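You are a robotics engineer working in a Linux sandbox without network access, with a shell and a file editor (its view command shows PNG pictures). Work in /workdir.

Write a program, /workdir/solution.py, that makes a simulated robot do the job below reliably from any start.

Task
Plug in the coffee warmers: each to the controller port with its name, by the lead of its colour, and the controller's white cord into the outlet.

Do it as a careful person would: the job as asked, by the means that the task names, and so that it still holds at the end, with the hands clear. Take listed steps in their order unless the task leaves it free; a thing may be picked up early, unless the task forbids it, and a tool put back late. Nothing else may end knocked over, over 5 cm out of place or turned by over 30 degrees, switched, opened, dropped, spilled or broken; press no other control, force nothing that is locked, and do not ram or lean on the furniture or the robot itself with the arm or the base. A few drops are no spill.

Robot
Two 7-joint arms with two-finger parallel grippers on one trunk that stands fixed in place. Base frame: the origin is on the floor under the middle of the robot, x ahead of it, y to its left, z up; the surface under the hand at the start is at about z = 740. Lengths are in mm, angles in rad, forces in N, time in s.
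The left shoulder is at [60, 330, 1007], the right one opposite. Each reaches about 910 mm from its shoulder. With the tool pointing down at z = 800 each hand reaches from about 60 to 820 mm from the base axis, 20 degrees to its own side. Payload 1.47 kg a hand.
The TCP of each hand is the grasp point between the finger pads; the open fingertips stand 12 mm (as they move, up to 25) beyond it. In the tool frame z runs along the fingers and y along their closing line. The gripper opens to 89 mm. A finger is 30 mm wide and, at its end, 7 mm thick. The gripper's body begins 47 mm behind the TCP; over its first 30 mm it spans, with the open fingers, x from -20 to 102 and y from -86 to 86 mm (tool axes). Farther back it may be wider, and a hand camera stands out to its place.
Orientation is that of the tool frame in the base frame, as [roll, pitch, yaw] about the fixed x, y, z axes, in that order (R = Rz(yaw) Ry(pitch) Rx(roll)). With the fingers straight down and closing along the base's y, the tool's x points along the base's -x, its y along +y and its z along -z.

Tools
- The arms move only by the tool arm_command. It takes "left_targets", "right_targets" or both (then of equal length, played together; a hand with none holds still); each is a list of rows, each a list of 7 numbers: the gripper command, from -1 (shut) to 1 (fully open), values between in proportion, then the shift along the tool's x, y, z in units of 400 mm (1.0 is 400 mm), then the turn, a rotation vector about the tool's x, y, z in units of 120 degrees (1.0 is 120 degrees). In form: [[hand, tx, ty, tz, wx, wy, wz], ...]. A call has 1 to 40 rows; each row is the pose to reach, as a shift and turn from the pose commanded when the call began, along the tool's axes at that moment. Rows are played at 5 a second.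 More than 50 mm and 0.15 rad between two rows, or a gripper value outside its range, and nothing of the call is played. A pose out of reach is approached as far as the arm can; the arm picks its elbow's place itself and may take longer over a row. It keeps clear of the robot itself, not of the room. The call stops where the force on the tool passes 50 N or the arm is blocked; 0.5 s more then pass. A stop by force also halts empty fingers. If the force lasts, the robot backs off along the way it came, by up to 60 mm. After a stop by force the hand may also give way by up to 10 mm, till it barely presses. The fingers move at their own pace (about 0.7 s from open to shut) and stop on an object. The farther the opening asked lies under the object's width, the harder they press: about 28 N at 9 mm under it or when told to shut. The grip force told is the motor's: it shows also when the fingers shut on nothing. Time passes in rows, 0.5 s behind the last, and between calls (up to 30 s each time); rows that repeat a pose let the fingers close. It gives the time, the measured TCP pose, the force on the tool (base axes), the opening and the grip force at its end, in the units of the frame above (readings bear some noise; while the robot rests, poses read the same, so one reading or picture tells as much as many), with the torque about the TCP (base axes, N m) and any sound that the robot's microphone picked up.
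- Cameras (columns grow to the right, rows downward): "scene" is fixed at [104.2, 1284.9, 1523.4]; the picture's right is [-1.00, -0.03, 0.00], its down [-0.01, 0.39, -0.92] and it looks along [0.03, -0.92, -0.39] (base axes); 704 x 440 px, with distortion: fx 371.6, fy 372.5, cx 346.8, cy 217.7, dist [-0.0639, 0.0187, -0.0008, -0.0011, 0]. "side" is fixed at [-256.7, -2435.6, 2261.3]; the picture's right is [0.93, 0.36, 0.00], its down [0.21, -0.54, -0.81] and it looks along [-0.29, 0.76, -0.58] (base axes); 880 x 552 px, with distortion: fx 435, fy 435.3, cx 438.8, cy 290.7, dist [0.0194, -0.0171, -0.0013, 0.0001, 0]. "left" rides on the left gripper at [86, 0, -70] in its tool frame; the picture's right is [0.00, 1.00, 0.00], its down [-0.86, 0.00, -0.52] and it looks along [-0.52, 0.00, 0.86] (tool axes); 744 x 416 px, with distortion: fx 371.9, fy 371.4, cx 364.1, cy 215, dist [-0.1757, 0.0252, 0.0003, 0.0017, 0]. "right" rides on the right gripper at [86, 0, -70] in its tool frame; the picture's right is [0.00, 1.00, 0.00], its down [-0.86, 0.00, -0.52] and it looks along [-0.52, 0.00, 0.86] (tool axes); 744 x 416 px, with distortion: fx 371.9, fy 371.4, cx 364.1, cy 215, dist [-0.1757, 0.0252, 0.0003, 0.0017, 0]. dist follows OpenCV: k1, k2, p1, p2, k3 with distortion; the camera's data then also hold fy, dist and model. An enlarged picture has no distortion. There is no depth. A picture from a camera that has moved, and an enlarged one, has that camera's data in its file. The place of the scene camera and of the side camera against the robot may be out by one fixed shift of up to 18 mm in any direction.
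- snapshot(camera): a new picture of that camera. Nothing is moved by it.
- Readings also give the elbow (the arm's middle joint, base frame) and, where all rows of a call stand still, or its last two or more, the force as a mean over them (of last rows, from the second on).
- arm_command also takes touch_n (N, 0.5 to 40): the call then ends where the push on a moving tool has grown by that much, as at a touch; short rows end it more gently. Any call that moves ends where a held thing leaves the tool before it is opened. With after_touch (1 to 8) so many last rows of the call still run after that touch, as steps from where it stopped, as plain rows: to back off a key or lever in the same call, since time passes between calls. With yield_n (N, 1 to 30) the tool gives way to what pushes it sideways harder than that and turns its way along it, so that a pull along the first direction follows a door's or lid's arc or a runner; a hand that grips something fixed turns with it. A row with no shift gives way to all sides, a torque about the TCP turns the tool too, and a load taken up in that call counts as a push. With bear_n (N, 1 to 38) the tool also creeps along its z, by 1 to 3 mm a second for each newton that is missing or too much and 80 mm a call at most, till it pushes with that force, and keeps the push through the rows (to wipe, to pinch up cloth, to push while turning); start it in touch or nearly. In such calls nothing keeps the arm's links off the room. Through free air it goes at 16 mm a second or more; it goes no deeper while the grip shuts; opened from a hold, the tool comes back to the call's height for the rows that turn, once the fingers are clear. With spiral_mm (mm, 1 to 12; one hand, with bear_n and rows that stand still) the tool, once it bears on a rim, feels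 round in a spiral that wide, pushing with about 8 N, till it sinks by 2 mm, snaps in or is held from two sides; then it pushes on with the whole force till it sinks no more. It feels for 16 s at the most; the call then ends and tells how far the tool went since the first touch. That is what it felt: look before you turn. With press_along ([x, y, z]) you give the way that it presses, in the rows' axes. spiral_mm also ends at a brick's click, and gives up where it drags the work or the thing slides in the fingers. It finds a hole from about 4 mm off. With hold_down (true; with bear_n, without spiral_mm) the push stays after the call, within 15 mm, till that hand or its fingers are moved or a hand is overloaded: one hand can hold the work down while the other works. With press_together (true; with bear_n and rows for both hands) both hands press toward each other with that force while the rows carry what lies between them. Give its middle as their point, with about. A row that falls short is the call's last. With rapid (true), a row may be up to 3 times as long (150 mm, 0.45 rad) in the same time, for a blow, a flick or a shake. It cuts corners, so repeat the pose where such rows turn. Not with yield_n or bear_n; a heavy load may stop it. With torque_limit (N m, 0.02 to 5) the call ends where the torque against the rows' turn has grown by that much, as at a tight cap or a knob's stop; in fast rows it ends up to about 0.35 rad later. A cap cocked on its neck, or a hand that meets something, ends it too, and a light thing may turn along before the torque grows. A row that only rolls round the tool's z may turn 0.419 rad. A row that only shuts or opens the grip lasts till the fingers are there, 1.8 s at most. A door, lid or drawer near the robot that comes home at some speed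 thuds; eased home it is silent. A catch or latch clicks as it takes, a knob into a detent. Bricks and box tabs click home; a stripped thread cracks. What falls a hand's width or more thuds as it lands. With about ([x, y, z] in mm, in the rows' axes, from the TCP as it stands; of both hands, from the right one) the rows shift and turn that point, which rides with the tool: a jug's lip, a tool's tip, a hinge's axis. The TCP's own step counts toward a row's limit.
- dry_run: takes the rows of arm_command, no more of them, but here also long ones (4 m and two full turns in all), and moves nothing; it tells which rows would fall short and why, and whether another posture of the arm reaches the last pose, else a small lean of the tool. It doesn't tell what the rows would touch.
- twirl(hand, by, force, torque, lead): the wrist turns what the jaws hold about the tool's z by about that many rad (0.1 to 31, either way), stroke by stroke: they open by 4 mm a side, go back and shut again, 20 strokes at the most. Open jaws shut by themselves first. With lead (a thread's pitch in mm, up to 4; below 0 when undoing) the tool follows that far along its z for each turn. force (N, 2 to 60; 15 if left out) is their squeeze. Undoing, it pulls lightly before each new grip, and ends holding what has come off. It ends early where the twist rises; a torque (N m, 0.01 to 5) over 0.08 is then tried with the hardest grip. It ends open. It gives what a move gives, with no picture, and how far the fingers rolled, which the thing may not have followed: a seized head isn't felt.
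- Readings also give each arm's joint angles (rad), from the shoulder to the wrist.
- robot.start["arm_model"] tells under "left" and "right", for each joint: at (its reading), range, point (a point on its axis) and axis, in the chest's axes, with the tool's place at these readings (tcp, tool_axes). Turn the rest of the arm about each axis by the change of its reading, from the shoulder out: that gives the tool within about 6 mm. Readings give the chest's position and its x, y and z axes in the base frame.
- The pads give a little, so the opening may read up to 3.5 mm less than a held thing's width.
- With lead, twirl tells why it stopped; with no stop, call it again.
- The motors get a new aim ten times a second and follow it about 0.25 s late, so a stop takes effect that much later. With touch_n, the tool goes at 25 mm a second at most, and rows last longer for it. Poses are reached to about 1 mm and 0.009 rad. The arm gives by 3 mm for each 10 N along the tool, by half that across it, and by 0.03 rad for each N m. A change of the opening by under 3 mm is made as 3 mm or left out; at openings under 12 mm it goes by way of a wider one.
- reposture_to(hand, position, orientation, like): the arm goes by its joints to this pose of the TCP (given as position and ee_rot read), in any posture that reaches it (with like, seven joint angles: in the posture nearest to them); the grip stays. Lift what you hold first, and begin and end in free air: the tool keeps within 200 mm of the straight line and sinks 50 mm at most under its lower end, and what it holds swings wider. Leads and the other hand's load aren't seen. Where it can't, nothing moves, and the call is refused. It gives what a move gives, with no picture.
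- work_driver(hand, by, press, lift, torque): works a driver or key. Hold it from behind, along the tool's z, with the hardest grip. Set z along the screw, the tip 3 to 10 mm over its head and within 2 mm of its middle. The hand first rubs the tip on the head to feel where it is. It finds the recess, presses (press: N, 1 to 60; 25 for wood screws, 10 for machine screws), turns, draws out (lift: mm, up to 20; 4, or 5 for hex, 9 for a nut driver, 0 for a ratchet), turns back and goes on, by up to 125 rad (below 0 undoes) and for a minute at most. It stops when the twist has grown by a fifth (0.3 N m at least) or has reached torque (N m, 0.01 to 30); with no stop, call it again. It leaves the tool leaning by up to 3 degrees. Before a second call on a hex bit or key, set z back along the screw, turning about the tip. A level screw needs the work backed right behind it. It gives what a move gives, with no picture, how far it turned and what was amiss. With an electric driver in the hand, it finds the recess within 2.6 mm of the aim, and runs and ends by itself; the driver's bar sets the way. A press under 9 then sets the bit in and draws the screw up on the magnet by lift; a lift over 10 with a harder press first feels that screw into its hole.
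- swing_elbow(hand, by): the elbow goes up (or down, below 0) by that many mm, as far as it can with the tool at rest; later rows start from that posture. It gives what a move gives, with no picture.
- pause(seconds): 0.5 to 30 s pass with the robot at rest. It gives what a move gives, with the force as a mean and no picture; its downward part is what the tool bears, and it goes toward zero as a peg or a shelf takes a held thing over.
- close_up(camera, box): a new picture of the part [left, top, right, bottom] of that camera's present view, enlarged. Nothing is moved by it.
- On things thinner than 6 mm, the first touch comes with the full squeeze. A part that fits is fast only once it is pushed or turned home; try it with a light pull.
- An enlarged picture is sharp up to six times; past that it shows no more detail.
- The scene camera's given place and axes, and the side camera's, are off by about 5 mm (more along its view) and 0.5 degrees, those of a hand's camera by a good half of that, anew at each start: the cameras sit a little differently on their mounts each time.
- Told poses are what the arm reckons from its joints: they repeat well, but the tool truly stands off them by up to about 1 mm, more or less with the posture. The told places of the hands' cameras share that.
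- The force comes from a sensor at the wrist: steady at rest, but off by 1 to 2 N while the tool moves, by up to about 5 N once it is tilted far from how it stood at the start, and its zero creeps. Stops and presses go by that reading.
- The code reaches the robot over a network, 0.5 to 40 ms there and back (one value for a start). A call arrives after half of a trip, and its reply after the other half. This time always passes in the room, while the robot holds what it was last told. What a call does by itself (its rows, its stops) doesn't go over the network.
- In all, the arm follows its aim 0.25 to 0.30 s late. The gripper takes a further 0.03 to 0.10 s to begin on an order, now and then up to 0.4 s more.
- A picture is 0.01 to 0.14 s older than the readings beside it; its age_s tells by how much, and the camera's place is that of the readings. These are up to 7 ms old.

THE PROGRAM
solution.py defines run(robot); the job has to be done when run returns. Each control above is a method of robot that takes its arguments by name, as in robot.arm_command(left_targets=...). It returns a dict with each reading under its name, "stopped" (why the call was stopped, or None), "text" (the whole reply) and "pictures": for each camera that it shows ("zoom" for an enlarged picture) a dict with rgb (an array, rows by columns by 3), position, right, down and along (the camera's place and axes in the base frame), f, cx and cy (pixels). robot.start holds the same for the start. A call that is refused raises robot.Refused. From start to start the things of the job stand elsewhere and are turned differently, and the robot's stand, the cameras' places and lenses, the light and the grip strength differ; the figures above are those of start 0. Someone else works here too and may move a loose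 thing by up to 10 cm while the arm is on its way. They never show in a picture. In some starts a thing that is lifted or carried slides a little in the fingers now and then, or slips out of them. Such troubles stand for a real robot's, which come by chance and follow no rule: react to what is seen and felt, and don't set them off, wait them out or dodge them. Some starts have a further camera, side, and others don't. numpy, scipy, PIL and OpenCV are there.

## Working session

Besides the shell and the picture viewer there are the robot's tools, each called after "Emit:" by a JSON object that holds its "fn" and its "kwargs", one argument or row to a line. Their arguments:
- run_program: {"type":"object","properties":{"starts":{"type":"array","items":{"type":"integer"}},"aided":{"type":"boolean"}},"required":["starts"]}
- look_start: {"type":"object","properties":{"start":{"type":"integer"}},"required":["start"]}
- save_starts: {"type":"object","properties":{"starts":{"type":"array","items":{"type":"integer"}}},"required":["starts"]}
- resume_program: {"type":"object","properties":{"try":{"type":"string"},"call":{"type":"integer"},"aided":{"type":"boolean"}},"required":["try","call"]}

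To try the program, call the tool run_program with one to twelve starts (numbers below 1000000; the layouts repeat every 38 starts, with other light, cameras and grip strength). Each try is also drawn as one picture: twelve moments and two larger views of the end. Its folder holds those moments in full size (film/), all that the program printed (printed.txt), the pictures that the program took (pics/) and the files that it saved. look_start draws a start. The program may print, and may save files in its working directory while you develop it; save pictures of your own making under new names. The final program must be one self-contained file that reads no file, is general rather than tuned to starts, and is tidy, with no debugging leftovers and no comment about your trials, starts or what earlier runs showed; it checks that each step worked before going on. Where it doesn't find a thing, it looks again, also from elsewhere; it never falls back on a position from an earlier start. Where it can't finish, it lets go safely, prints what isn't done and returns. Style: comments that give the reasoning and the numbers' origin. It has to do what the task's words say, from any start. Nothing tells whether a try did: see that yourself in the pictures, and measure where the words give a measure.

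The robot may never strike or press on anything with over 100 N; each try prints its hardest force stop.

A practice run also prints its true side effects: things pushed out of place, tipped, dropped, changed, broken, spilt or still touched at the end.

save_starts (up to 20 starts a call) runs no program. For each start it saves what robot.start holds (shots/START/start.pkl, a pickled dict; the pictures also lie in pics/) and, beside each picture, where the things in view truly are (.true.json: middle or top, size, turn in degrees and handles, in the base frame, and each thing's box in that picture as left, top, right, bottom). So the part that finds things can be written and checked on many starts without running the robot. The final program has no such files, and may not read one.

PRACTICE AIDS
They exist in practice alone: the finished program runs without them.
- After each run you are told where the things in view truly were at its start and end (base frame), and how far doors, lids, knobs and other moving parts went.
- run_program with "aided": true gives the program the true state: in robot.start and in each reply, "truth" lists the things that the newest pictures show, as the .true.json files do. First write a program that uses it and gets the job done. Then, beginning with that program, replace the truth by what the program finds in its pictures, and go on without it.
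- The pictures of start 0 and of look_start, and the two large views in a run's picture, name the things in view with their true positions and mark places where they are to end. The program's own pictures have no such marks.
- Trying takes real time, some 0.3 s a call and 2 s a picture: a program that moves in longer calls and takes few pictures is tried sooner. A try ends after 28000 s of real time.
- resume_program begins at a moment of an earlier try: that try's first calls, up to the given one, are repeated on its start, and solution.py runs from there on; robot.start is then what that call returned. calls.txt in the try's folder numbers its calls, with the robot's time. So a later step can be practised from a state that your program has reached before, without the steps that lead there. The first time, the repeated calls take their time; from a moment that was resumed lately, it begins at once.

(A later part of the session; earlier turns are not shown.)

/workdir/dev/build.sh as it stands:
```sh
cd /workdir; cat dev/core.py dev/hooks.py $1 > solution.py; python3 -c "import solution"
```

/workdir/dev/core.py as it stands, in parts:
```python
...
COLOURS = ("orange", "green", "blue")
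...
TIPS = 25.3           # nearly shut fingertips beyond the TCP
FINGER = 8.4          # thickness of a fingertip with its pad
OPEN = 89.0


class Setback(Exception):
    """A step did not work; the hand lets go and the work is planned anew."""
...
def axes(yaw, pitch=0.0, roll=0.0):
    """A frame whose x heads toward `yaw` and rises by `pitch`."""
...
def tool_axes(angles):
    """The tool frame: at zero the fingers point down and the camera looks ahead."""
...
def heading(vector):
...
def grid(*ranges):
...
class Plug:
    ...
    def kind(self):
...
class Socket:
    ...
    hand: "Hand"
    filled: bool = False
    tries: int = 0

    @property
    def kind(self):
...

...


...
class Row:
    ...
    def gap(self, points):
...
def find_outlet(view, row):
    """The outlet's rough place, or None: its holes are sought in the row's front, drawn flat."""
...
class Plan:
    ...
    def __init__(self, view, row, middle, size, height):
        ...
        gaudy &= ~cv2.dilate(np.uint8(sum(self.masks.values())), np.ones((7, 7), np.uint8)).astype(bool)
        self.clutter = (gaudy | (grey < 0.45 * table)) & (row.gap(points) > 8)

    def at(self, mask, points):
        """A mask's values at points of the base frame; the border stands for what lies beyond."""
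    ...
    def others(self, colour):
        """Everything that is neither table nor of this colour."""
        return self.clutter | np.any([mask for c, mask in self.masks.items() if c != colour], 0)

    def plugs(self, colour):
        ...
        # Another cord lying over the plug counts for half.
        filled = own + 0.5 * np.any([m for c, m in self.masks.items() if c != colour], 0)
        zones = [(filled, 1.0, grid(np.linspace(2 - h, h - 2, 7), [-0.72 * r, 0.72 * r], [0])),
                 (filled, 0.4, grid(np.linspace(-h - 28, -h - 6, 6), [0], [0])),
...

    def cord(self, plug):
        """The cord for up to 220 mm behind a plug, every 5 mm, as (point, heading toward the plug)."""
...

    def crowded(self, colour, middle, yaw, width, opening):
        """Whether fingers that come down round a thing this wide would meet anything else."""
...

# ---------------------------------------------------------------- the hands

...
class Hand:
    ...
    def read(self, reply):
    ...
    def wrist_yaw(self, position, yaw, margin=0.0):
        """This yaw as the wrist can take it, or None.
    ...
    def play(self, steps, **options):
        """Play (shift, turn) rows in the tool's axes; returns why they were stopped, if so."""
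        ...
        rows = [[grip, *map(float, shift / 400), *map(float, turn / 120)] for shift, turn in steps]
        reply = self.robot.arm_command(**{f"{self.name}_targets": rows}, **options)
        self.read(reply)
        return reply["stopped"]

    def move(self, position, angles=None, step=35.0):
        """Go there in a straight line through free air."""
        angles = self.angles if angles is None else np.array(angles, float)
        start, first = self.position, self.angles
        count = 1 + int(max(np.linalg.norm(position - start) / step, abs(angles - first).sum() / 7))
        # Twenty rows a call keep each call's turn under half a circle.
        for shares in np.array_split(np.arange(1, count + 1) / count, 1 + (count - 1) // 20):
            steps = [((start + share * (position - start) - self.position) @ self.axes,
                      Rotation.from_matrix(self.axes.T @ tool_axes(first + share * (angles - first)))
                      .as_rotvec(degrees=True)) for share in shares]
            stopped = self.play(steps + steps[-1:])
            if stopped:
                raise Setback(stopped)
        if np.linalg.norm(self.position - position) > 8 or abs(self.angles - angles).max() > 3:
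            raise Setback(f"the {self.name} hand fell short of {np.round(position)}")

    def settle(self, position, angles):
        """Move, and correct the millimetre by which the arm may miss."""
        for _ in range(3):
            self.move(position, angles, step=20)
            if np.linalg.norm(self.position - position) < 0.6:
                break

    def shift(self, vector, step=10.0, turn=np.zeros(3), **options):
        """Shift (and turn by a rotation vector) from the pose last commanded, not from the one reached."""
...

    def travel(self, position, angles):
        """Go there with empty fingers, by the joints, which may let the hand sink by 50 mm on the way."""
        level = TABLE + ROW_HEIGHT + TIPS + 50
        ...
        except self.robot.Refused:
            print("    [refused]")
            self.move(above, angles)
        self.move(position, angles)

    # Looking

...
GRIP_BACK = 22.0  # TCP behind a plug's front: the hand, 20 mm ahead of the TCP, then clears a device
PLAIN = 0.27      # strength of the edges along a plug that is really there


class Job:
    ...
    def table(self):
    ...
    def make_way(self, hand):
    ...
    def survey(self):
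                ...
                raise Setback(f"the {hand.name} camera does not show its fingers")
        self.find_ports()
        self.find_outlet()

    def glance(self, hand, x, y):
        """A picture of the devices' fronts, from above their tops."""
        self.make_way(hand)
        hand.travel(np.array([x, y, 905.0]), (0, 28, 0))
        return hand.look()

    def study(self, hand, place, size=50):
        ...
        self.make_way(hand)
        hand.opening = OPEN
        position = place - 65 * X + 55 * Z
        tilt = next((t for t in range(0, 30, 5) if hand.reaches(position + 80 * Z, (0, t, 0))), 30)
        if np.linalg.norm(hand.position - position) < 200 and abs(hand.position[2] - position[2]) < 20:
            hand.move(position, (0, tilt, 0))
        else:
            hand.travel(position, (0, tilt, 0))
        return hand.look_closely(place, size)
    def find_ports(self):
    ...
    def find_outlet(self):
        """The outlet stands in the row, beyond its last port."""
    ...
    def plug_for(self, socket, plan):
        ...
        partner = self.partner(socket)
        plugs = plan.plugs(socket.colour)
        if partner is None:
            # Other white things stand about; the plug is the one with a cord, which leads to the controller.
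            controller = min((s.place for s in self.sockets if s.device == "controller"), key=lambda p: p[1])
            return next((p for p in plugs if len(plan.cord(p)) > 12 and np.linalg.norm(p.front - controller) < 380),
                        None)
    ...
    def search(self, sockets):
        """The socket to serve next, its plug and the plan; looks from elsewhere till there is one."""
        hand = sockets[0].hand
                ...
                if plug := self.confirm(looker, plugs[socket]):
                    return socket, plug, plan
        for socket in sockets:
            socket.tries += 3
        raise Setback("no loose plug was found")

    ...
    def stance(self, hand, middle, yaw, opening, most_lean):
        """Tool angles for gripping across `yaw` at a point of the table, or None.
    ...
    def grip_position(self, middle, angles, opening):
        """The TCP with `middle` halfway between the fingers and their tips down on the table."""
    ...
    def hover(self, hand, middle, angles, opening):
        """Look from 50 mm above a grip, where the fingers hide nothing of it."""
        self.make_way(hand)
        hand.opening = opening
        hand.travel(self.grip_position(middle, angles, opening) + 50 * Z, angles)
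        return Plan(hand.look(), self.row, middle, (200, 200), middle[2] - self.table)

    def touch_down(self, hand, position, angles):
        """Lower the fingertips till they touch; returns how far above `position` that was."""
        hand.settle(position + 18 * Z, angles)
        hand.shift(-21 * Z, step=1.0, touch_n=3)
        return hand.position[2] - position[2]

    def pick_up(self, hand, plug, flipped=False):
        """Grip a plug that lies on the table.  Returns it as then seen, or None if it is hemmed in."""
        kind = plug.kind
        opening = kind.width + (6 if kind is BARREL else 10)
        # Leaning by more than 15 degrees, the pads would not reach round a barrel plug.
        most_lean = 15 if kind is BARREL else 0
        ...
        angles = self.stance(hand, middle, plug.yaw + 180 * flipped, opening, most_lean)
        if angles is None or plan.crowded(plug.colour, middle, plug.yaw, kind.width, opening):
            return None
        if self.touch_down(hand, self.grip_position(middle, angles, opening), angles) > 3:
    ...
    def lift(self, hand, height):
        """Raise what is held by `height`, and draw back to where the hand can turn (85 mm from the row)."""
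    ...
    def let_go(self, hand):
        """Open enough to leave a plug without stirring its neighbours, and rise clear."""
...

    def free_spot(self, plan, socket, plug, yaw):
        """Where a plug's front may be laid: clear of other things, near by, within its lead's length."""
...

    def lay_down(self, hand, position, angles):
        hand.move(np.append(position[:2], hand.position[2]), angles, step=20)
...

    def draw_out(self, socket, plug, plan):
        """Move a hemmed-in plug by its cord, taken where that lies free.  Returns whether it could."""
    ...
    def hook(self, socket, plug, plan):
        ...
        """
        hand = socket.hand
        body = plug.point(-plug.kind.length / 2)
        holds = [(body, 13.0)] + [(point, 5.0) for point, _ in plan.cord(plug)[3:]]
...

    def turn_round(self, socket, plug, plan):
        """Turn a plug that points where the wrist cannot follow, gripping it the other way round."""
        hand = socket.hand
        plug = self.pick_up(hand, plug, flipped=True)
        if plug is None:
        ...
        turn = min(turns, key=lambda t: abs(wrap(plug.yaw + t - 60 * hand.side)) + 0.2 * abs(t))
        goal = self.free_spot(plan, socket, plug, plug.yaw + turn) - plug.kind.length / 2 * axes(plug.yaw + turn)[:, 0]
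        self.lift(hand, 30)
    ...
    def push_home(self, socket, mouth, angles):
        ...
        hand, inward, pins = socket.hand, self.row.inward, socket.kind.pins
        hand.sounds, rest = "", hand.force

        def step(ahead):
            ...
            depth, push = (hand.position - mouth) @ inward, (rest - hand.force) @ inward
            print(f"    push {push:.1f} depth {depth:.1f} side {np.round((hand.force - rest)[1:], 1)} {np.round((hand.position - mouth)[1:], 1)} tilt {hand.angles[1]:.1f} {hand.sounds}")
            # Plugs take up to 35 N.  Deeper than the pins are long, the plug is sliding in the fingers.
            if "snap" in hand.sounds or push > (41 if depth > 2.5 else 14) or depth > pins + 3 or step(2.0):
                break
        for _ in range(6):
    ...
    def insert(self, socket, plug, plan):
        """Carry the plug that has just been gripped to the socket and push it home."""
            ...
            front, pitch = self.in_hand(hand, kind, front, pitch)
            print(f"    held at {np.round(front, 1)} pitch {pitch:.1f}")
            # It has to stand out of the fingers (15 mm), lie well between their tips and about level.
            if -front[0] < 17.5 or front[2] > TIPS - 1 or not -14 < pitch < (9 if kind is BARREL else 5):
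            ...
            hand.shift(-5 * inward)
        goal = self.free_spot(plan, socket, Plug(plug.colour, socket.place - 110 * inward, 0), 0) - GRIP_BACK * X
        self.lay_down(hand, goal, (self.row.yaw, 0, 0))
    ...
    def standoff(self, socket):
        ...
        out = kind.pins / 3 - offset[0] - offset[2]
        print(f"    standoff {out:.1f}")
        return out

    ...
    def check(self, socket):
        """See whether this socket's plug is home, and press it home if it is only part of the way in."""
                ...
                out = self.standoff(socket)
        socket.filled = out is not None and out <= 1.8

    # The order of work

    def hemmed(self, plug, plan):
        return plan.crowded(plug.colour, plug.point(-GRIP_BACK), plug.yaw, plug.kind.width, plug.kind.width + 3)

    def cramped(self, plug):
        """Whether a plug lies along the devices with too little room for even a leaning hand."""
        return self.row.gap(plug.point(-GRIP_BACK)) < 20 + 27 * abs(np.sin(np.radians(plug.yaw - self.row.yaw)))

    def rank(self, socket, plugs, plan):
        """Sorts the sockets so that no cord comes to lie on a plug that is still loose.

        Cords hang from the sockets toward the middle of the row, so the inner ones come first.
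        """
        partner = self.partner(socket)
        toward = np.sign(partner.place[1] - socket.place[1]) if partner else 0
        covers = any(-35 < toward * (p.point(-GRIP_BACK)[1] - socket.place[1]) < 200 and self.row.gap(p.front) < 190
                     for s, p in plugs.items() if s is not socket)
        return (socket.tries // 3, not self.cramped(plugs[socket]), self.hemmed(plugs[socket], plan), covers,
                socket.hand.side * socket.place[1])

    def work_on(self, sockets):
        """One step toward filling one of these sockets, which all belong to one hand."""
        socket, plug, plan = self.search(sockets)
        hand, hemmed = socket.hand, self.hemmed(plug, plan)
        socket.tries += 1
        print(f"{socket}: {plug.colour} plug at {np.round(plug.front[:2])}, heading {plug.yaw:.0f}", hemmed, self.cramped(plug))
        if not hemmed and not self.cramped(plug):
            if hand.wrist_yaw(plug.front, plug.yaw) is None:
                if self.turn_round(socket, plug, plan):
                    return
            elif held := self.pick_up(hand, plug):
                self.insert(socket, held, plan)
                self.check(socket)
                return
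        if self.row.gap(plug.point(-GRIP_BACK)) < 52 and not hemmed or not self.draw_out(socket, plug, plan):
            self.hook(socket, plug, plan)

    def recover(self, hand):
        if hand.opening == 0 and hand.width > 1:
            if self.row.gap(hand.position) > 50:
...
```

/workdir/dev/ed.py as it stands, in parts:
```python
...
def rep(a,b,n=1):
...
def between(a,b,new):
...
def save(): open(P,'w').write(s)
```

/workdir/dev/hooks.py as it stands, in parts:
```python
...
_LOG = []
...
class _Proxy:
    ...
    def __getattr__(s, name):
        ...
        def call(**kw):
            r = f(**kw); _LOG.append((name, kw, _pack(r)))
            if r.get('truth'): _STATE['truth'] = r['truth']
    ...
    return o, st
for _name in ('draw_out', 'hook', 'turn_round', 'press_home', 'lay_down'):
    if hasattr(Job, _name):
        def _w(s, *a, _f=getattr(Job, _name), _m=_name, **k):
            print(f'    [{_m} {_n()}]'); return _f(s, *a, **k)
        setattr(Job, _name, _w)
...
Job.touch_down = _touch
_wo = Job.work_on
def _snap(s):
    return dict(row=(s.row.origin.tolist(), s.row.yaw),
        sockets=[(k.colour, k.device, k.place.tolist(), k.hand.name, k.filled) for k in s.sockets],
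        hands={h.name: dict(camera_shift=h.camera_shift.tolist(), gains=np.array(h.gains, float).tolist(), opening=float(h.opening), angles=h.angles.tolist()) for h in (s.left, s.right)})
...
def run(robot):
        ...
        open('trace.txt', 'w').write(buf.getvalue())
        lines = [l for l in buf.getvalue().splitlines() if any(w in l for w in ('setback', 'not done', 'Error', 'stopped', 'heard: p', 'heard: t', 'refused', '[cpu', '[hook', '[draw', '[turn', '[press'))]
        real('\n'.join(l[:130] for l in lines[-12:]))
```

```bash
cd /workdir && cp dev/core.py dev/core_013.py && cat dev/ed.py && cat > /tmp/e.py <<'E'
from ed import *
# --- Plan
rep('''        self.clutter = (gaudy | (grey < 0.45 * table)) & (row.gap(points) > 8)
''','''        # Right beside a plug its shadow is darker, but only a few mm wide.
        dark = cv2.morphologyEx(np.uint8(grey < 0.45 * table), cv2.MORPH_OPEN, np.ones((7, 7), np.uint8)) > 0
        self.masks["clutter"] = (gaudy | dark) & (row.gap(points) > 8)
''')
rep('''        return self.clutter | np.any([mask for c, mask in self.masks.items() if c != colour], 0)
''','''        return np.any([mask for c, mask in self.masks.items() if c != colour], 0)
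''')
rep('''np.any([m for c, m in self.masks.items() if c != colour], 0)
''','''np.any([m for c, m in self.masks.items() if c not in (colour, "clutter")], 0)
''')
s=src()
a=s.index('    def cord(self, plug):'); b=s.index('# ---------------------------------------------------------------- the hands')
put(s[:a]+'''    def holds(self, plug):
        """Places along a lead as (point, heading, width): the plug, then every 5 mm of its cord for 250 mm."""
        own = cv2.GaussianBlur(np.float32(self.masks[plug.colour]), (0, 0), 2)
        trail = own + 0.3 * self.others(plug.colour)  # it may pass under another
        point, yaw = plug.point(-plug.kind.length - 8), plug.yaw
        points = [point]
        for _ in range(53):
            turns = np.arange(-36, 37, 4)
            ways = np.array([-axes(yaw + turn)[:, 0] for turn in turns])
            score = self.at(trail, point + ways[:, None] * np.arange(3, 13)[:, None]).mean(1) - abs(turns) / 400
            if score.max() < 0.2:
                break
            yaw, point = yaw + turns[score.argmax()], point + 5 * ways[score.argmax()]
            points.append(point)
        cord = [(np.mean(points[i - 3:i + 4], 0), heading(points[i - 3] - points[i + 3]), CORD)
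                for i in range(4, len(points) - 3)]
        return [(plug.point(-plug.kind.length / 2), plug.yaw, plug.kind.width)] + cord

    def in_the_way(self, colour, middle, yaw, width, opening):
        """What the fingers would meet, coming down round a thing of this colour and width."""
        out = opening / 2 + FINGER + 1
        zone = grid(np.arange(-16, 16.1), np.arange(-out, out + 0.1), [0])
        points = middle + zone @ axes(yaw).T
        beside = abs(zone[:, 1]) > width * 0.65 + 4
        # Less than 15 square mm is noise, or a graze.
        return {c for c, mask in self.masks.items() if self.at(mask, points[beside | (c != colour)]).sum() > 15}


'''+s[b:])
rep('''OPEN = 89.0
''','''OPEN = 89.0
CORD = 5.0            # thickness of the cords
''')
save()
E
sed -n 1,40p dev/ed.py
```

```text
P='/workdir/dev/core.py'
s=open(P).read()
def rep(a,b,n=1):
    global s
    assert s.count(a)==n,(a,s.count(a))
    s=s.replace(a,b)
def between(a,b,new):
    global s
    assert s.count(a)==1,(a,s.count(a))
    i=s.index(a); j=s.index(b,i); s=s[:i]+new+s[j:]
def save(): open(P,'w').write(s)
P='/workdir/dev/core.py'
s=open(P).read()
def rep(a,b,n=1):
    global s
    assert s.count(a)==n,(a,s.count(a))
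    s=s.replace(a,b)
def between(a,b,new):
    global s
    assert s.count(a)==1,(a,s.count(a))
    i=s.index(a); j=s.index(b,i); s=s[:i]+new+s[j:]
def save(): open(P,'w').write(s)
```

```bash
cd /workdir && cat > /tmp/e.py <<'E'
from ed import *
# --- Plan
rep('''        self.clutter = (gaudy | (grey < 0.45 * table)) & (row.gap(points) > 8)
''','''        # Right beside a plug its shadow is darker, but only a few mm wide.
        dark = cv2.morphologyEx(np.uint8(grey < 0.45 * table), cv2.MORPH_OPEN, np.ones((7, 7), np.uint8)) > 0
        self.masks["clutter"] = (gaudy | dark) & (row.gap(points) > 8)
''')
rep('''        return self.clutter | np.any([mask for c, mask in self.masks.items() if c != colour], 0)
''','''        return np.any([mask for c, mask in self.masks.items() if c != colour], 0)
''')
rep('''np.any([m for c, m in self.masks.items() if c != colour], 0)
''','''np.any([m for c, m in self.masks.items() if c not in (colour, "clutter")], 0)
''')
between('    def cord(self, plug):','# ---------------------------------------------------------------- the hands','''    def holds(self, plug):
        """Places along a lead as (point, heading, width): the plug, then every 5 mm of its cord for 250 mm."""
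        own = cv2.GaussianBlur(np.float32(self.masks[plug.colour]), (0, 0), 2)
        trail = own + 0.3 * self.others(plug.colour)  # it may pass under another
        point, yaw = plug.point(-plug.kind.length - 8), plug.yaw
        points = [point]
        for _ in range(53):
            turns = np.arange(-36, 37, 4)
            ways = np.array([-axes(yaw + turn)[:, 0] for turn in turns])
            score = self.at(trail, point + ways[:, None] * np.arange(3, 13)[:, None]).mean(1) - abs(turns) / 400
            if score.max() < 0.2:
                break
            yaw, point = yaw + turns[score.argmax()], point + 5 * ways[score.argmax()]
            points.append(point)
        cord = [(np.mean(points[i - 3:i + 4], 0), heading(points[i - 3] - points[i + 3]), CORD)
                for i in range(4, len(points) - 3)]
        return [(plug.point(-plug.kind.length / 2), plug.yaw, plug.kind.width)] + cord

    def in_the_way(self, colour, middle, yaw, width, opening):
        """What the fingers would meet, coming down round a thing of this colour and width."""
        out = opening / 2 + FINGER + 1
        zone = grid(np.arange(-16, 16.1), np.arange(-out, out + 0.1), [0])
        points = middle + zone @ axes(yaw).T
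        beside = abs(zone[:, 1]) > width * 0.65 + 4
        # Less than 15 square mm is noise, or a graze.
        return {c for c, mask in self.masks.items() if self.at(mask, points[beside | (c != colour)]).sum() > 15}


''')
rep('''OPEN = 89.0
''','''OPEN = 89.0
CORD = 5.0            # thickness of the cords
''')
# --- Socket
rep('''    filled: bool = False
    tries: int = 0

''','''    standoff: float = None  # how far its plug stands out, once it has one
    tries: int = 0

    @property
    def filled(self):
        return self.standoff is not None

''')
# --- Hand
rep('''        reply = self.robot.arm_command(**{f"{self.name}_targets": rows}, **options)
''','''        try:
            reply = self.robot.arm_command(**{f"{self.name}_targets": rows}, **options)
        except self.robot.Refused as refusal:
            raise Setback(refusal) from None
''')
between('    def move(self, position, angles=None, step=35.0):','    def settle(','''    def move(self, position, angles=None, step=35.0):
        """Go there in a straight line through free air."""
        angles = self.angles if angles is None else np.array(angles, float)
        # Rows count from the pose last commanded, so a hand that was pressing on something needs a second go.
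        for _ in range(2):
            start, first = self.position, self.angles
            count = 1 + int(max(np.linalg.norm(position - start) / step, abs(angles - first).sum() / 7))
            # Twenty rows a call keep each call's turn under half a circle.
            for shares in np.array_split(np.arange(1, count + 1) / count, 1 + (count - 1) // 20):
                steps = [((start + share * (position - start) - self.position) @ self.axes,
                          Rotation.from_matrix(self.axes.T @ tool_axes(first + share * (angles - first)))
                          .as_rotvec(degrees=True)) for share in shares]
                stopped = self.play(steps + steps[-1:])
                if stopped:
                    raise Setback(stopped)
            if np.linalg.norm(self.position - position) < 6 and abs(self.angles - angles).max() < 3:
                return
            if np.linalg.norm(self.force) > 8:
                break
        raise Setback(f"the {self.name} hand fell short of {np.round(position)}")

''')
rep('''    def travel(self, position, angles):
''','''    def travel(self, position, angles, opening=OPEN):
''')
rep('''            print("    [refused]")
            self.move(above, angles)
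        self.move(position, angles)
''','''            self.move(above, angles)
        self.opening = opening
        self.move(position, angles)
''')
rep('''        self.make_way(hand)
        hand.opening = OPEN
        position = place - 65 * X + 55 * Z
''','''        self.make_way(hand)
        position = place - 65 * X + 55 * Z
''')
rep('''< 20:
            hand.move(position, (0, tilt, 0))
''','''< 20:
            hand.opening = OPEN
            hand.move(position, (0, tilt, 0))
''')
rep('''        self.make_way(hand)
        hand.opening = OPEN
        y = np''','''        self.make_way(hand)
        y = np''')
rep('''        self.find_ports()
        self.find_outlet()
''','''        self.find_ports()
''')
rep('''        hand.opening = opening
        hand.travel(self.grip_position(middle, angles, opening) + 50 * Z, angles)
''','''        hand.travel(self.grip_position(middle, angles, opening) + 50 * Z, angles, opening)
''')
rep('''        plugs = plan.plugs(socket.colour)
        if partner is None:''','''        plugs = [p for p in plan.plugs(socket.colour)
                 if all(np.linalg.norm((p.front - s.place)[:2]) > 30 for s in self.sockets if s.filled and s is partner)]
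        if partner is None:''')
rep('len(plan.cord(p)) > 12','len(plan.holds(p)) > 12')
rep('''        """The socket to serve next, its plug and the plan; looks from elsewhere till there is one."""''',
'''        """The socket to serve next, the loose plugs by socket and the plan; looks from elsewhere till there is one."""''')
rep('''                    return socket, plug, plan
''','''                    return socket, {**plugs, socket: plug}, plan
''')
between('    def touch_down(self','    def pick_up(','''    def touch_down(self, hand, position, angles):
        """Lower the fingertips till they touch; returns how far above `position` that was."""
        hand.settle(position + 50 * Z, angles)
        # Nothing that lies on the table is as high as 18 mm, but a cord may hang there.
        if hand.shift(-32 * Z, step=4, touch_n=6):
            raise Setback("the fingers met something above the table")
        hand.settle(position + 18 * Z, angles)
        hand.shift(-21 * Z, step=1.0, touch_n=3)
        return hand.position[2] - position[2]

''')
rep('''        if angles is None or plan.crowded(plug.colour, middle, plug.yaw, kind.width, opening):
''','''        # So near, the hand's shadow leaves only the coloured leads to be told from the table.
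        if angles is None or plan.in_the_way(plug.colour, middle, plug.yaw, kind.width, opening) & set(COLOURS):
''')
between('    def free_spot(self','    def lay_down(','''    def free_spot(self, hand, plan, plug, yaw, shunned=()):
        """Where a plug's front may be laid: clear of other things and of the shunned places, near by, in reach."""
        room = cv2.distanceTransform(np.uint8(~plan.others(plug.colour)), cv2.DIST_L2, 5)
        spots = plug.front + grid(np.arange(-220, 121, 10), np.arange(-200, 201, 10), [0])
        body = spots[:, None] + np.arange(-70, 11, 10)[:, None] * axes(yaw)[:, 0]
        score = np.minimum(plan.at(room, body).min(1), 40) - 0.06 * np.linalg.norm(spots - plug.front, axis=1)
        if len(shunned):
            score += np.minimum(np.linalg.norm((spots[:, None] - shunned)[..., :2], axis=2).min(1), 55)
        score -= 0.5 * np.maximum(110 - self.row.gap(body).min(1), 0) + np.maximum(350 - body[..., 0].min(1), 0)
        score -= np.maximum(np.linalg.norm((spots - hand.shoulder)[:, :2], axis=1) - 620, 0)
        # Toward the cord it always has slack; the other way it might tug at the far end.
        score -= 0.3 * np.maximum((spots - plug.front) @ axes(plug.yaw)[:, 0], 0)
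        return spots[score.argmax()]

''')
between('    def draw_out(self','    def turn_round(','''    def draw_out(self, hand, plug, spots, plan):
        """Move a lead's end off the first of these spots and onto none of them.

        It is gripped as near to that spot as it lies free.  Returns whether there was such a hold.
        """
        holds = plan.holds(plug)
        for i in np.argsort([np.linalg.norm(hold[0] - spots[0]) for hold in holds]):
            point, yaw, width = holds[i]
            point, opening = np.append(point[:2], self.table + width / 2), width + 13
            stances = [a for turn in (0, 180) if (a := self.stance(hand, point, yaw + turn, opening, 0)) is not None]
            if stances and not plan.in_the_way(plug.colour, point, yaw, width, opening + 2):
                break
        else:
            return False
        angles = stances[0]
        near = self.hover(hand, point, angles, opening)
        zone = point + grid(np.arange(-12, 13), np.arange(-opening / 2, opening / 2 + 0.1), [0]) @ axes(yaw).T
        own = near.at(near.masks[plug.colour], zone)
        if own.sum() < 10 * width:
            raise Setback(f"the {plug.colour} lead is no longer there")
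        self.touch_down(hand, self.grip_position(zone[own].mean(0), angles, opening), angles)
        hand.grip(0)
        if not 1 < hand.width < width + 5:
            raise Setback(f"the fingers shut to {hand.width} mm on the {plug.colour} lead")
        # The lead moves along with the hand up to some 50 mm beyond the hold.
        end = np.array([hold[0] for hold in holds[:i + 10]]) - plug.front
        goal = hand.position - plug.front + self.free_spot(hand, plan, plug, plug.yaw,
                                                           np.concatenate([spot - end for spot in spots]))
        self.lift(hand, min(25 + 0.6 * np.linalg.norm(point - plug.front), 110))
        self.lay_down(hand, goal, angles)
        return True

    def hook(self, hand, plug, plan):
        """Sweep a lead's end away from the devices with shut fingers, slanted in behind its plug or cord.

        At 40 degrees only the fingertips come near the wall.  Their lower edge
        then stands 15 mm from it, and the lead's own width is needed besides.
        Returns whether there was a place for this, 50 mm aside from any seated plug.
        """
        inward = self.row.inward

        def landing(point, width):
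            return point + min(width + 6, self.row.gap(point) - 15) * inward

        def fitness(hold):
            point, _, width = hold
            others = plan.in_the_way(plug.colour, landing(point, width) + 3 * inward, self.row.yaw + 90, 0, 0)
            return min(self.row.gap(point) - width - 15, 0), not others - {plug.colour}

        holds = [hold for hold in plan.holds(plug)
                 if all(abs(hold[0][1] - s.place[1]) > 50 for s in self.sockets if s.filled)]
        if not holds:
            return False
        point, _, width = max(holds, key=fitness)
        angles = np.array([self.row.yaw + 90 * hand.side, 0, -40 * hand.side])
        edge = np.append(landing(point, width)[:2], self.table)
        position = edge - tool_axes(angles) @ [0, FINGER * hand.side, TIPS]
        self.make_way(hand)
        hand.travel(position + 70 * Z, angles, 0)
        self.touch_down(hand, position, angles)
        hand.shift(0.7 * Z)
        # A plug can be picked up at 56 mm from the wall, a cord at 75 mm.
        far = 56 if width > CORD and self.cramped(plug) else max(self.row.gap(point) + 35, 75)
        stopped = hand.shift(-(far - width - self.row.gap(edge)) * inward, step=4, touch_n=8)
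        hand.shift(20 * Z + 4 * inward)
        if stopped:
            raise Setback(f"the {plug.colour} lead could not be swept out")
        return True

    def make_room(self, socket, plugs, plan):
        """Free this socket's plug.  Of the leads that lie too close, the outermost is moved first."""
        plug = plugs[socket]
        spots = [p.point(-GRIP_BACK) for p in sorted(plugs.values(), key=lambda p: p is not plug)]
        close = self.in_the_way(plug, plan, 14) | {plug.colour}

        def gap(p):
            return self.row.gap(min((hold[0] for hold in plan.holds(p)), key=lambda h: np.linalg.norm(h - spots[0])))

        # Where that has not helped, the other is moved for a change.
        leads = sorted((p for p in plugs.values() if p.colour in close), key=gap, reverse=socket.tries % 4 != 0)
        if not (any(self.draw_out(socket.hand, p, spots, plan) for p in leads) or self.hook(socket.hand, plug, plan)):
            raise Setback(f"the {plug.colour} plug cannot be got at")

''')
rep('''    def turn_round(self, socket, plug, plan):''','''    def turn_round(self, hand, plug, plan):''')
rep('''        hand = socket.hand
        plug = self.pick_up(hand, plug, flipped=True)''','''        plug = self.pick_up(hand, plug, flipped=True)''')
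rep('self.free_spot(plan, socket, plug, plug.yaw + turn)','self.free_spot(hand, plan, plug, plug.yaw + turn)')
rep('self.free_spot(plan, socket, Plug(','self.free_spot(hand, plan, Plug(')
rep('''            if "snap" in hand.sounds or push > (41 if depth > 2.5 else 14) or depth > pins + 3 or step(2.0):
''','''            # It snaps in 2 mm short of home, and 20 N take it the rest of the way.
            most = 20 if "snap" in hand.sounds else 41 if depth > 2.5 else 14
            if push > most or depth > pins + 3 or step(2.0):
''')
rep('''        hand.sounds, rest = "", hand.force
''','''        hand.sounds, rest = hand.sounds.replace("snap", ""), hand.force
''')
rep('''        socket.filled = out is not None and out <= 1.8
''','''        socket.standoff = out
''')
i=s.index('    # The order of work') if False else None
import ed
ed.s=ed.s[:ed.s.index('    # The order of work')]+'''    # The order of work

    def in_the_way(self, plug, plan, slack):
        """What fingers that stand `slack` wider than a plug would meet in gripping it."""
        width = plug.kind.width
        return plan.in_the_way(plug.colour, plug.point(-GRIP_BACK), plug.yaw, width, width + slack)

    def cramped(self, plug):
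        """Whether a plug lies along the devices with too little room for even a leaning hand."""
        return self.row.gap(plug.point(-GRIP_BACK)) < 20 + 27 * abs(np.sin(np.radians(plug.yaw - self.row.yaw)))

    def rank(self, socket, plugs, plan):
        """Sorts the sockets so that no cord comes to lie on a plug that is still loose.

        A cord leaves its socket within a fan, between straight out and 45 degrees
        toward its other end, till it is back where it lay.
        """
        partner = self.partner(socket)
        toward = np.sign(partner.place[1] - socket.place[1]) if partner else 0
        far = max(self.row.gap(plugs[socket].front), 150) + 40
        covered = 0
        for grip in (p.point(-GRIP_BACK) for s, p in plugs.items() if s is not socket):
            aside, out = toward * (grip[1] - socket.place[1]), self.row.gap(grip)
            covered = max(covered, min(aside + 40, out + 10 - aside, far - out))
        return (socket.tries // 5, not self.cramped(plugs[socket]), covered // 15,
                bool(self.in_the_way(plugs[socket], plan, 3)), -toward * socket.place[1])

    def work_on(self, sockets):
        """One step toward filling one of these sockets, which all belong to one hand."""
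        socket, plugs, plan = self.search(sockets)
        hand, plug = socket.hand, plugs[socket]
        socket.tries += 1
        print(f"{socket}: {plug.colour} plug at {np.round(plug.front[:2])}, heading {plug.yaw:.0f}")
        if self.cramped(plug):
            if self.hook(hand, plug, plan):
                return
        elif not self.in_the_way(plug, plan, 3):
            if hand.wrist_yaw(plug.front, plug.yaw) is None:
                if self.turn_round(hand, plug, plan):
                    return
            elif held := self.pick_up(hand, plug):
                self.insert(socket, held, plan)
                self.check(socket)
                return
        self.make_room(socket, plugs, plan)

    def release(self, hand):
        """Put down whatever the hand still holds; by the devices that may be a plug in its socket."""
        if hand.opening == 0 and hand.width > 1:
            if self.row.gap(hand.position) > 50:
                hand.shift((self.table + TIPS - hand.position[2]) * Z, step=4, touch_n=4)
            self.let_go(hand)

    def attempt(self, step, *arguments):
        """Take a step; after a setback both hands let go.  Returns whether it went through."""
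        try:
            step(*arguments)
            return True
        except Setback as setback:
            print(f"setback: {setback}")
            for hand in (self.left, self.right):
                self.release(hand)
            return False

    def connect(self, *devices):
        """Fill the sockets of these devices, then look at them all again: a later step may have pulled at a cord."""
        sockets = sorted((s for s in self.sockets if s.device in devices), key=lambda s: -s.place[1])

        def empty(among):
            return [s for s in sockets if s.device in among and not s.filled and s.tries < MOST_TRIES]

        for _ in range(3):
            for device in devices:
                for _ in range(3 * MOST_TRIES):
                    if not empty([device]):
                        break
                    self.attempt(self.work_on, empty([device]))
            for socket in sockets:
                self.attempt(self.check, socket)
            if not empty(devices):
                return

    def run(self):
        if any(self.attempt(self.survey) for _ in range(2)):
            self.connect("controller", "warmer")
            self.right.sounds = ""
            if any(self.attempt(self.find_outlet) for _ in range(2)):
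                self.connect("outlet")
            if "pop" in self.right.sounds:  # the sound of a plug that is pulled out
                self.connect("controller", "warmer", "outlet")
        for hand in (self.right, self.left):
            self.attempt(self.park, hand)
        undone = [str(s) for s in self.sockets if not s.filled or s.standoff > 2.5]
        undone += ["the ports"] * (not self.sockets) + ["the outlet"] * (len(self.sockets) < 7)
        print(f"not done: {', '.join(undone)}" if undone else "all seven plugs are in")


def run(robot):
    Job(robot).run()
'''
rep('''PLAIN = 0.27      # strength of the edges along a plug that is really there
''','''PLAIN = 0.27      # strength of the edges along a plug that is really there
MOST_TRIES = 12   # steps spent on one socket before it is given up
''')
rep('''            socket.tries += 3
''','''            socket.tries += 4
''')
rep('''        print(f"    standoff {out:.1f}")
''','')
rep('''            print(f"    held at {np.round(front, 1)} pitch {pitch:.1f}")
''','')
rep('''            print(f"    push {push:.1f} depth {depth:.1f} side {np.round((hand.force - rest)[1:], 1)} {np.round((hand.position - mouth)[1:], 1)} tilt {hand.angles[1]:.1f} {hand.sounds}")
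''','')
save()
E
dev/py /tmp/e.py && python3 - <<'E'
p='/workdir/dev/hooks.py'; s=open(p).read()
s=s.replace("('draw_out', 'hook', 'turn_round', 'press_home', 'lay_down')","('make_room', 'draw_out', 'hook', 'turn_round', 'press_home', 'lay_down', 'connect')")
s=s.replace("print(f'    [{_m} {_n()}]'); return","print(f'    [{_m} {_n()}]', *[x.colour for x in a if isinstance(x, Plug)]); return")
s=s.replace("k.hand.name, k.filled)","k.hand.name, k.standoff)")
s=s.replace("_wo = Job.work_on","""_ih = Job.in_hand
def _inh(s, *a):
    f, p = _ih(s, *a); print(f'    held at {np.round(f, 1)} pitch {p:.1f}'); return f, p
Job.in_hand = _inh
_so = Job.standoff
def _sto(s, k):
    o = _so(s, k); print(f'    standoff {k} {o if o is None else round(o, 1)}'); return o
Job.standoff = _sto
_ph = Job.push_home
def _push(s, k, mouth, angles):
    n = len(_LOG); h = k.hand; rest = h.force; d = _ph(s, k, mouth, angles); out = []
    for l in _LOG[n:]:
        r = l[2]; p = np.array(r[h.name + '_position']) - mouth; f = np.array(r[h.name + '_ft_force']) - rest
        out.append(f"{p[0]:.1f}/{-f[0]:.0f}" + ('*' if 'snap' in r['text'] else ''))
        if 'snap' in r['text']: out[-1] += f"({p[1]:.1f},{p[2]:.1f})"
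    print('    push', ' '.join(out)); return d
Job.push_home = _push
_rk = Job.rank
def _rank(s, k, plugs, plan):
    r = _rk(s, k, plugs, plan); p = plugs[k]
    print(f'      rank {k.colour} gap {s.row.gap(p.point(-22)):.0f} y {p.point(-22)[1]:.0f} yaw {p.yaw:.0f}', [float(x) for x in r[:4]], s.in_the_way(p, plan, 3) or ''); return r
Job.rank = _rank
_wo = Job.work_on""")
s=s.replace("'[press'))]","'[press', 'seven'))]")
s=s.replace("""            r = f(**kw); _LOG""","""            try: r = f(**kw)
            except s.Refused as e:
                print('    [refused]', name, str(e)[:200]); raise
            _LOG""")
open(p,'w').write(s)
E
sh dev/build.sh && python3 -c "import solution" && grep -n "crowded\|hemmed\|\.cord(\|\.clutter" dev/core.py
```

```text
880:        """Grip a plug that lies on the table.  Returns it as then seen, or None if it is hemmed in."""
```

Emit:
{"fn": "run_program", "kwargs": {
  "starts": [2,4,5,6,7,8,10,11],
  "aided": true
}}

```text
start 2: the program ran to its end; ended at 531 s after 403 calls; force stops 0; side effects: none; picture: runs/014_start2/film.png
truly, at the start (base frame, mm): green lead middle [609.0, 222.0, 743.0]; green plug middle [605.0, 535.0, 746.0], turned -2.0 degrees; green plug middle [614.0, -92.0, 746.0], turned -175.0 degrees; orange lead middle [471.0, 231.0, 743.0]; orange plug middle [450.0, 546.0, 746.0], turned -11.0 degrees; orange plug middle [494.0, -84.0, 746.0], turned -174.0 degrees; blue lead middle [567.0, 179.0, 743.0]; blue plug middle [573.0, 491.0, 746.0], turned -9.0 degrees; blue plug middle [562.0, -133.0, 746.0], turned -178.0 degrees; white mains cord middle [572.0, -214.0, 746.0]; white mains plug middle [544.0, -277.0, 754.0], turned -86.0 degrees; catch pan middle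 [597.0, -425.0, 751.0], turned -90.0 degrees; red knob middle [485.0, -485.0, 754.0], turned -90.0 degrees
truly, at the end (base frame, mm): green lead middle [522.0, 240.0, 755.0]; green plug middle [635.0, 475.0, 780.0], turned 83.0 degrees; green plug middle [634.0, 8.0, 779.0], turned 116.0 degrees; orange lead middle [510.0, 91.0, 755.0]; orange plug middle [635.0, 315.0, 780.0], turned -62.0 degrees; orange plug middle [635.0, -128.0, 780.0], turned -120.0 degrees; blue lead middle [518.0, 110.0, 756.0]; blue plug middle [635.0, 155.0, 780.0], turned 97.0 degrees; blue plug middle [635.0, -60.0, 780.0], turned -178.0 degrees; white mains cord middle [600.0, -212.0, 770.0]; white mains plug middle [637.0, -275.0, 809.0], turned -90.0 degrees; red knob middle [485.0, -485.0, 754.0], turned -90.0 degrees; catch pan middle [597.0, -425.0, 751.0], turned -90.0 degrees; black chute middle [505.0, -565.0, 759.0], turned -90.0 degrees; wheel housing middle [605.0, -565.0, 760.0], turned -90.0 degrees
    [hook 48] green
    [hook 181] green
    [draw_out 235] blue
all seven plugs are in
[cpu] 15 pics 74

start 4: the program ran to its end; ended at 630 s after 446 calls; force stops 0; side effects: none; picture: runs/014_start4/film.png
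truly, at the start (base frame, mm): green lead middle [503.0, 92.0, 743.0]; green plug middle [559.0, 401.0, 746.0], turned -12.0 degrees; green plug middle [449.0, -217.0, 746.0], turned 174.0 degrees; orange lead middle [636.0, 273.0, 743.0]; orange plug middle [613.0, 586.0, 746.0], turned -1.0 degrees; orange plug middle [661.0, -37.0, 746.0], turned -13.0 degrees; blue lead middle [617.0, 125.0, 744.0]; blue plug middle [608.0, 434.0, 747.0], turned -2.0 degrees; blue plug middle [631.0, -187.0, 746.0], turned 180.0 degrees; white mains cord middle [621.0, -271.0, 746.0]; white mains plug middle [588.0, -344.0, 754.0], turned -91.0 degrees
truly, at the end (base frame, mm): green lead middle [568.0, 184.0, 756.0]; green plug middle [685.0, 425.0, 780.0], turned -15.0 degrees; green plug middle [685.0, -42.0, 780.0], turned -165.0 degrees; orange lead middle [561.0, 43.0, 754.0]; orange plug middle [685.0, 265.0, 780.0], turned -52.0 degrees; orange plug middle [685.0, -178.0, 780.0], turned 103.0 degrees; blue lead middle [562.0, 63.0, 756.0]; blue plug middle [685.0, 105.0, 780.0], turned 121.0 degrees; blue plug middle [685.0, -110.0, 780.0], turned -178.0 degrees; white mains cord middle [650.0, -262.0, 769.0]; white mains plug middle [687.0, -325.0, 809.0], turned -90.0 degrees; red knob middle [535.0, -535.0, 754.0], turned -90.0 degrees; catch pan middle [647.0, -475.0, 751.0], turned -90.0 degrees
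    [hook 44] orange
    [draw_out 177] blue
    [draw_out 240] green
    [draw_out 260] green
setback: the white plug did not go in and was laid down
all seven plugs are in
[cpu] 18 pics 82

start 5: the program ran to its end; ended at 478 s after 361 calls; force stops 0; side effects: none; picture: runs/014_start5/film.png
truly, at the start (base frame, mm): green lead middle [417.0, 64.0, 743.0]; green plug middle [403.0, 371.0, 746.0], turned -2.0 degrees; green plug middle [421.0, -244.0, 746.0], turned -164.0 degrees; orange lead middle [415.0, 144.0, 743.0]; orange plug middle [477.0, 454.0, 746.0], turned -7.0 degrees; orange plug middle [342.0, -162.0, 746.0], turned 170.0 degrees; blue lead middle [530.0, 134.0, 743.0]; blue plug middle [549.0, 445.0, 746.0], turned -11.0 degrees; blue plug middle [513.0, -178.0, 746.0], turned 180.0 degrees; white mains cord middle [569.0, -259.0, 746.0]; white mains plug middle [529.0, -329.0, 754.0], turned -96.0 degrees; red knob middle [485.0, -535.0, 754.0], turned -90.0 degrees; catch pan middle [598.0, -475.0, 751.0], turned -90.0 degrees
truly, at the end (base frame, mm): green lead middle [521.0, 187.0, 756.0]; green plug middle [635.0, 425.0, 780.0], turned -44.0 degrees; green plug middle [635.0, -42.0, 780.0], turned -173.0 degrees; orange lead middle [514.0, 55.0, 757.0]; orange plug middle [635.0, 265.0, 780.0], turned 31.0 degrees; orange plug middle [635.0, -178.0, 780.0], turned -138.0 degrees; blue lead middle [500.0, 46.0, 753.0]; blue plug middle [635.0, 105.0, 780.0], turned -21.0 degrees; blue plug middle [635.0, -110.0, 780.0], turned -159.0 degrees; white mains cord middle [600.0, -261.0, 770.0]; white mains plug middle [638.0, -325.0, 809.0], turned -90.0 degrees; red knob middle [485.0, -535.0,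 754.0], turned -90.0 degrees; catch pan middle [598.0, -475.0, 751.0], turned -90.0 degrees; black chute middle [505.0, -615.0, 759.0], turned -90.0 degrees
all seven plugs are in
[cpu] 15 pics 68

start 6: the program ran to its end; ended at 516 s after 396 calls; force stops 0; side effects: none; picture: runs/014_start6/film.png
truly, at the start (base frame, mm): green lead middle [462.0, 86.0, 743.0]; green plug middle [521.0, 394.0, 746.0], turned -13.0 degrees; green plug middle [403.0, -222.0, 746.0], turned 174.0 degrees; orange lead middle [552.0, 254.0, 744.0]; orange plug middle [517.0, 570.0, 746.0], turned 53.0 degrees; orange plug middle [597.0, -56.0, 746.0], turned 85.0 degrees; blue lead middle [573.0, 154.0, 743.0]; blue plug middle [563.0, 466.0, 746.0], turned 122.0 degrees; blue plug middle [594.0, -156.0, 746.0], turned 168.0 degrees; white mains cord middle [580.0, -246.0, 746.0]; white mains plug middle [575.0, -291.0, 754.0], turned -85.0 degrees
truly, at the end (base frame, mm): green lead middle [521.0, 190.0, 755.0]; green plug middle [635.0, 425.0, 780.0], turned 131.0 degrees; green plug middle [635.0, -42.0, 780.0], turned -132.0 degrees; orange lead middle [515.0, 36.0, 755.0]; orange plug middle [634.0, 265.0, 779.0], turned -23.0 degrees; orange plug middle [634.0, -177.0, 779.0], turned 102.0 degrees; blue lead middle [509.0, 56.0, 753.0]; blue plug middle [635.0, 105.0, 780.0], turned -68.0 degrees; blue plug middle [634.0, -110.0, 779.0], turned 109.0 degrees; white mains cord middle [599.0, -267.0, 770.0]; white mains plug middle [637.0, -325.0, 809.0], turned -90.0 degrees; red knob middle [485.0, -535.0, 754.0], turned -90.0 degrees; catch pan middle [598.0, -475.0, 751.0], turned -90.0 degrees; black chute middle [505.0, -615.0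, 759.0], turned -90.0 degrees
    [draw_out 221] green
setback: the plug is no longer there
all seven plugs are in
[cpu] 15 pics 76

start 7: the program ran to its end; ended at 601 s after 437 calls; force stops 0; side effects: none; picture: runs/014_start7/film.png
truly, at the start (base frame, mm): green lead middle [672.0, 183.0, 743.0]; green plug middle [681.0, 497.0, 746.0], turned -4.0 degrees; green plug middle [663.0, -131.0, 746.0], turned -177.0 degrees; orange lead middle [572.0, 174.0, 743.0]; orange plug middle [613.0, 487.0, 746.0], turned -22.0 degrees; orange plug middle [532.0, -139.0, 746.0], turned 172.0 degrees; blue lead middle [577.0, 61.0, 743.0]; blue plug middle [589.0, 374.0, 746.0], turned 176.0 degrees; blue plug middle [507.0, -244.0, 746.0], turned 130.0 degrees; white mains cord middle [635.0, -298.0, 746.0]; white mains plug middle [639.0, -360.0, 754.0], turned -96.0 degrees
truly, at the end (base frame, mm): green lead middle [573.0, 143.0, 754.0]; green plug middle [684.0, 375.0, 780.0], turned 162.0 degrees; green plug middle [685.0, -92.0, 780.0], turned 114.0 degrees; orange lead middle [561.0, -4.0, 754.0]; orange plug middle [685.0, 215.0, 780.0], turned -8.0 degrees; orange plug middle [685.0, -227.0, 780.0], turned -137.0 degrees; blue lead middle [548.0, -3.0, 754.0]; blue plug middle [685.0, 55.0, 780.0], turned -24.0 degrees; blue plug middle [685.0, -160.0, 780.0], turned -159.0 degrees; white mains cord middle [649.0, -318.0, 768.0]; white mains plug middle [687.0, -375.0, 809.0], turned -90.0 degrees; red knob middle [535.0, -585.0, 754.0], turned -90.0 degrees
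    [hook 56] green
    [draw_out 112] orange
    [hook 217] green
    [draw_out 231] blue
all seven plugs are in
[cpu] 17 pics 78

start 8: the program ran to its end; ended at 458 s after 353 calls; force stops 0; side effects: none; picture: runs/014_start8/film.png
truly, at the start (base frame, mm): green lead middle [464.0, -17.0, 743.0]; green plug middle [448.0, 297.0, 746.0], turned 0.0 degrees; green plug middle [480.0, -330.0, 746.0], turned -173.0 degrees; orange lead middle [515.0, -18.0, 743.0]; orange plug middle [483.0, 296.0, 746.0], turned -8.0 degrees; orange plug middle [548.0, -331.0, 747.0], turned -83.0 degrees; blue lead middle [592.0, 84.0, 743.0]; blue plug middle [596.0, 396.0, 746.0], turned -9.0 degrees; blue plug middle [589.0, -228.0, 746.0], turned -178.0 degrees; white mains cord middle [631.0, -311.0, 746.0]; white mains plug middle [631.0, -367.0, 754.0], turned -93.0 degrees
truly, at the end (base frame, mm): green lead middle [570.0, 139.0, 756.0]; green plug middle [685.0, 375.0, 780.0], turned -18.0 degrees; green plug middle [685.0, -92.0, 780.0], turned -138.0 degrees; orange lead middle [562.0, -10.0, 755.0]; orange plug middle [685.0, 215.0, 780.0], turned -40.0 degrees; orange plug middle [685.0, -228.0, 780.0], turned -134.0 degrees; blue lead middle [548.0, -1.0, 752.0]; blue plug middle [685.0, 55.0, 780.0], turned 16.0 degrees; blue plug middle [685.0, -160.0, 780.0], turned -122.0 degrees; white mains cord middle [649.0, -324.0, 771.0]; white mains plug middle [688.0, -375.0, 809.0], turned -90.0 degrees; red knob middle [535.0, -585.0, 754.0], turned -90.0 degrees
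all seven plugs are in
[cpu] 15 pics 65

start 10: the program ran to its end; ended at 522 s after 387 calls; force stops 0; side effects: none; picture: runs/014_start10/film.png
truly, at the start (base frame, mm): green lead middle [572.0, 173.0, 744.0]; green plug middle [580.0, 482.0, 746.0], turned -5.0 degrees; green plug middle [572.0, -135.0, 748.0], turned -178.0 degrees; orange lead middle [427.0, 64.0, 743.0]; orange plug middle [478.0, 376.0, 746.0], turned -25.0 degrees; orange plug middle [377.0, -248.0, 746.0], turned 173.0 degrees; blue lead middle [591.0, 37.0, 743.0]; blue plug middle [614.0, 343.0, 746.0], turned -29.0 degrees; blue plug middle [572.0, -271.0, 747.0], turned -91.0 degrees; white mains cord middle [633.0, -265.0, 746.0]; white mains plug middle [637.0, -335.0, 754.0], turned -96.0 degrees; red knob middle [535.0, -535.0, 754.0], turned -90.0 degrees
truly, at the end (base frame, mm): green lead middle [572.0, 181.0, 756.0]; green plug middle [685.0, 425.0, 780.0], turned 31.0 degrees; green plug middle [685.0, -42.0, 780.0], turned -132.0 degrees; orange lead middle [559.0, 51.0, 756.0]; orange plug middle [685.0, 265.0, 780.0], turned 48.0 degrees; orange plug middle [685.0, -178.0, 780.0], turned -153.0 degrees; blue lead middle [553.0, 30.0, 752.0]; blue plug middle [685.0, 105.0, 780.0], turned 82.0 degrees; blue plug middle [685.0, -110.0, 780.0], turned -127.0 degrees; white mains cord middle [649.0, -270.0, 769.0]; white mains plug middle [687.0, -325.0, 809.0], turned -90.0 degrees; red knob middle [535.0, -535.0, 754.0], turned -90.0 degrees; catch pan middle [648.0, -475.0, 751.0], turned -90.0 degrees
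    [draw_out 44] green
    [draw_out 65] green
all seven plugs are in
[cpu] 15 pics 72

start 11: the program ran to its end; ended at 539 s after 407 calls; force stops 0; side effects: none; picture: runs/014_start11/film.png
truly, at the start (base frame, mm): green lead middle [586.0, 260.0, 744.0]; green plug middle [529.0, 559.0, 746.0], turned -161.0 degrees; green plug middle [601.0, -45.0, 746.0], turned -13.0 degrees; orange lead middle [449.0, 218.0, 743.0]; orange plug middle [419.0, 532.0, 746.0], turned -10.0 degrees; orange plug middle [480.0, -97.0, 746.0], turned -172.0 degrees; blue lead middle [580.0, 196.0, 743.0]; blue plug middle [590.0, 504.0, 746.0], turned -16.0 degrees; blue plug middle [582.0, -112.0, 746.0], turned -165.0 degrees; white mains cord middle [572.0, -210.0, 746.0]; white mains plug middle [542.0, -272.0, 754.0], turned -88.0 degrees
truly, at the end (base frame, mm): green lead middle [521.0, 238.0, 755.0]; green plug middle [635.0, 475.0, 780.0], turned 145.0 degrees; green plug middle [635.0, 8.0, 780.0], turned 162.0 degrees; orange lead middle [508.0, 92.0, 756.0]; orange plug middle [635.0, 315.0, 780.0], turned -107.0 degrees; orange plug middle [635.0, -128.0, 780.0], turned -118.0 degrees; blue lead middle [510.0, 107.0, 755.0]; blue plug middle [635.0, 155.0, 780.0], turned 87.0 degrees; blue plug middle [635.0, -60.0, 780.0], turned 179.0 degrees; white mains cord middle [600.0, -212.0, 770.0]; white mains plug middle [637.0, -275.0, 809.0], turned -90.0 degrees; red knob middle [485.0, -485.0, 754.0], turned -90.0 degrees; catch pan middle [598.0, -425.0, 751.0], turned -90.0 degrees; black chute middle [505.0, -565.0, 759.0], turned -90.0 degrees; wheel housing middle [605.0, -565.0, 760.0], turned -90.0 degrees
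setback: the green plug did not go in and was laid down
all seven plugs are in
[cpu] 16 pics 73
```

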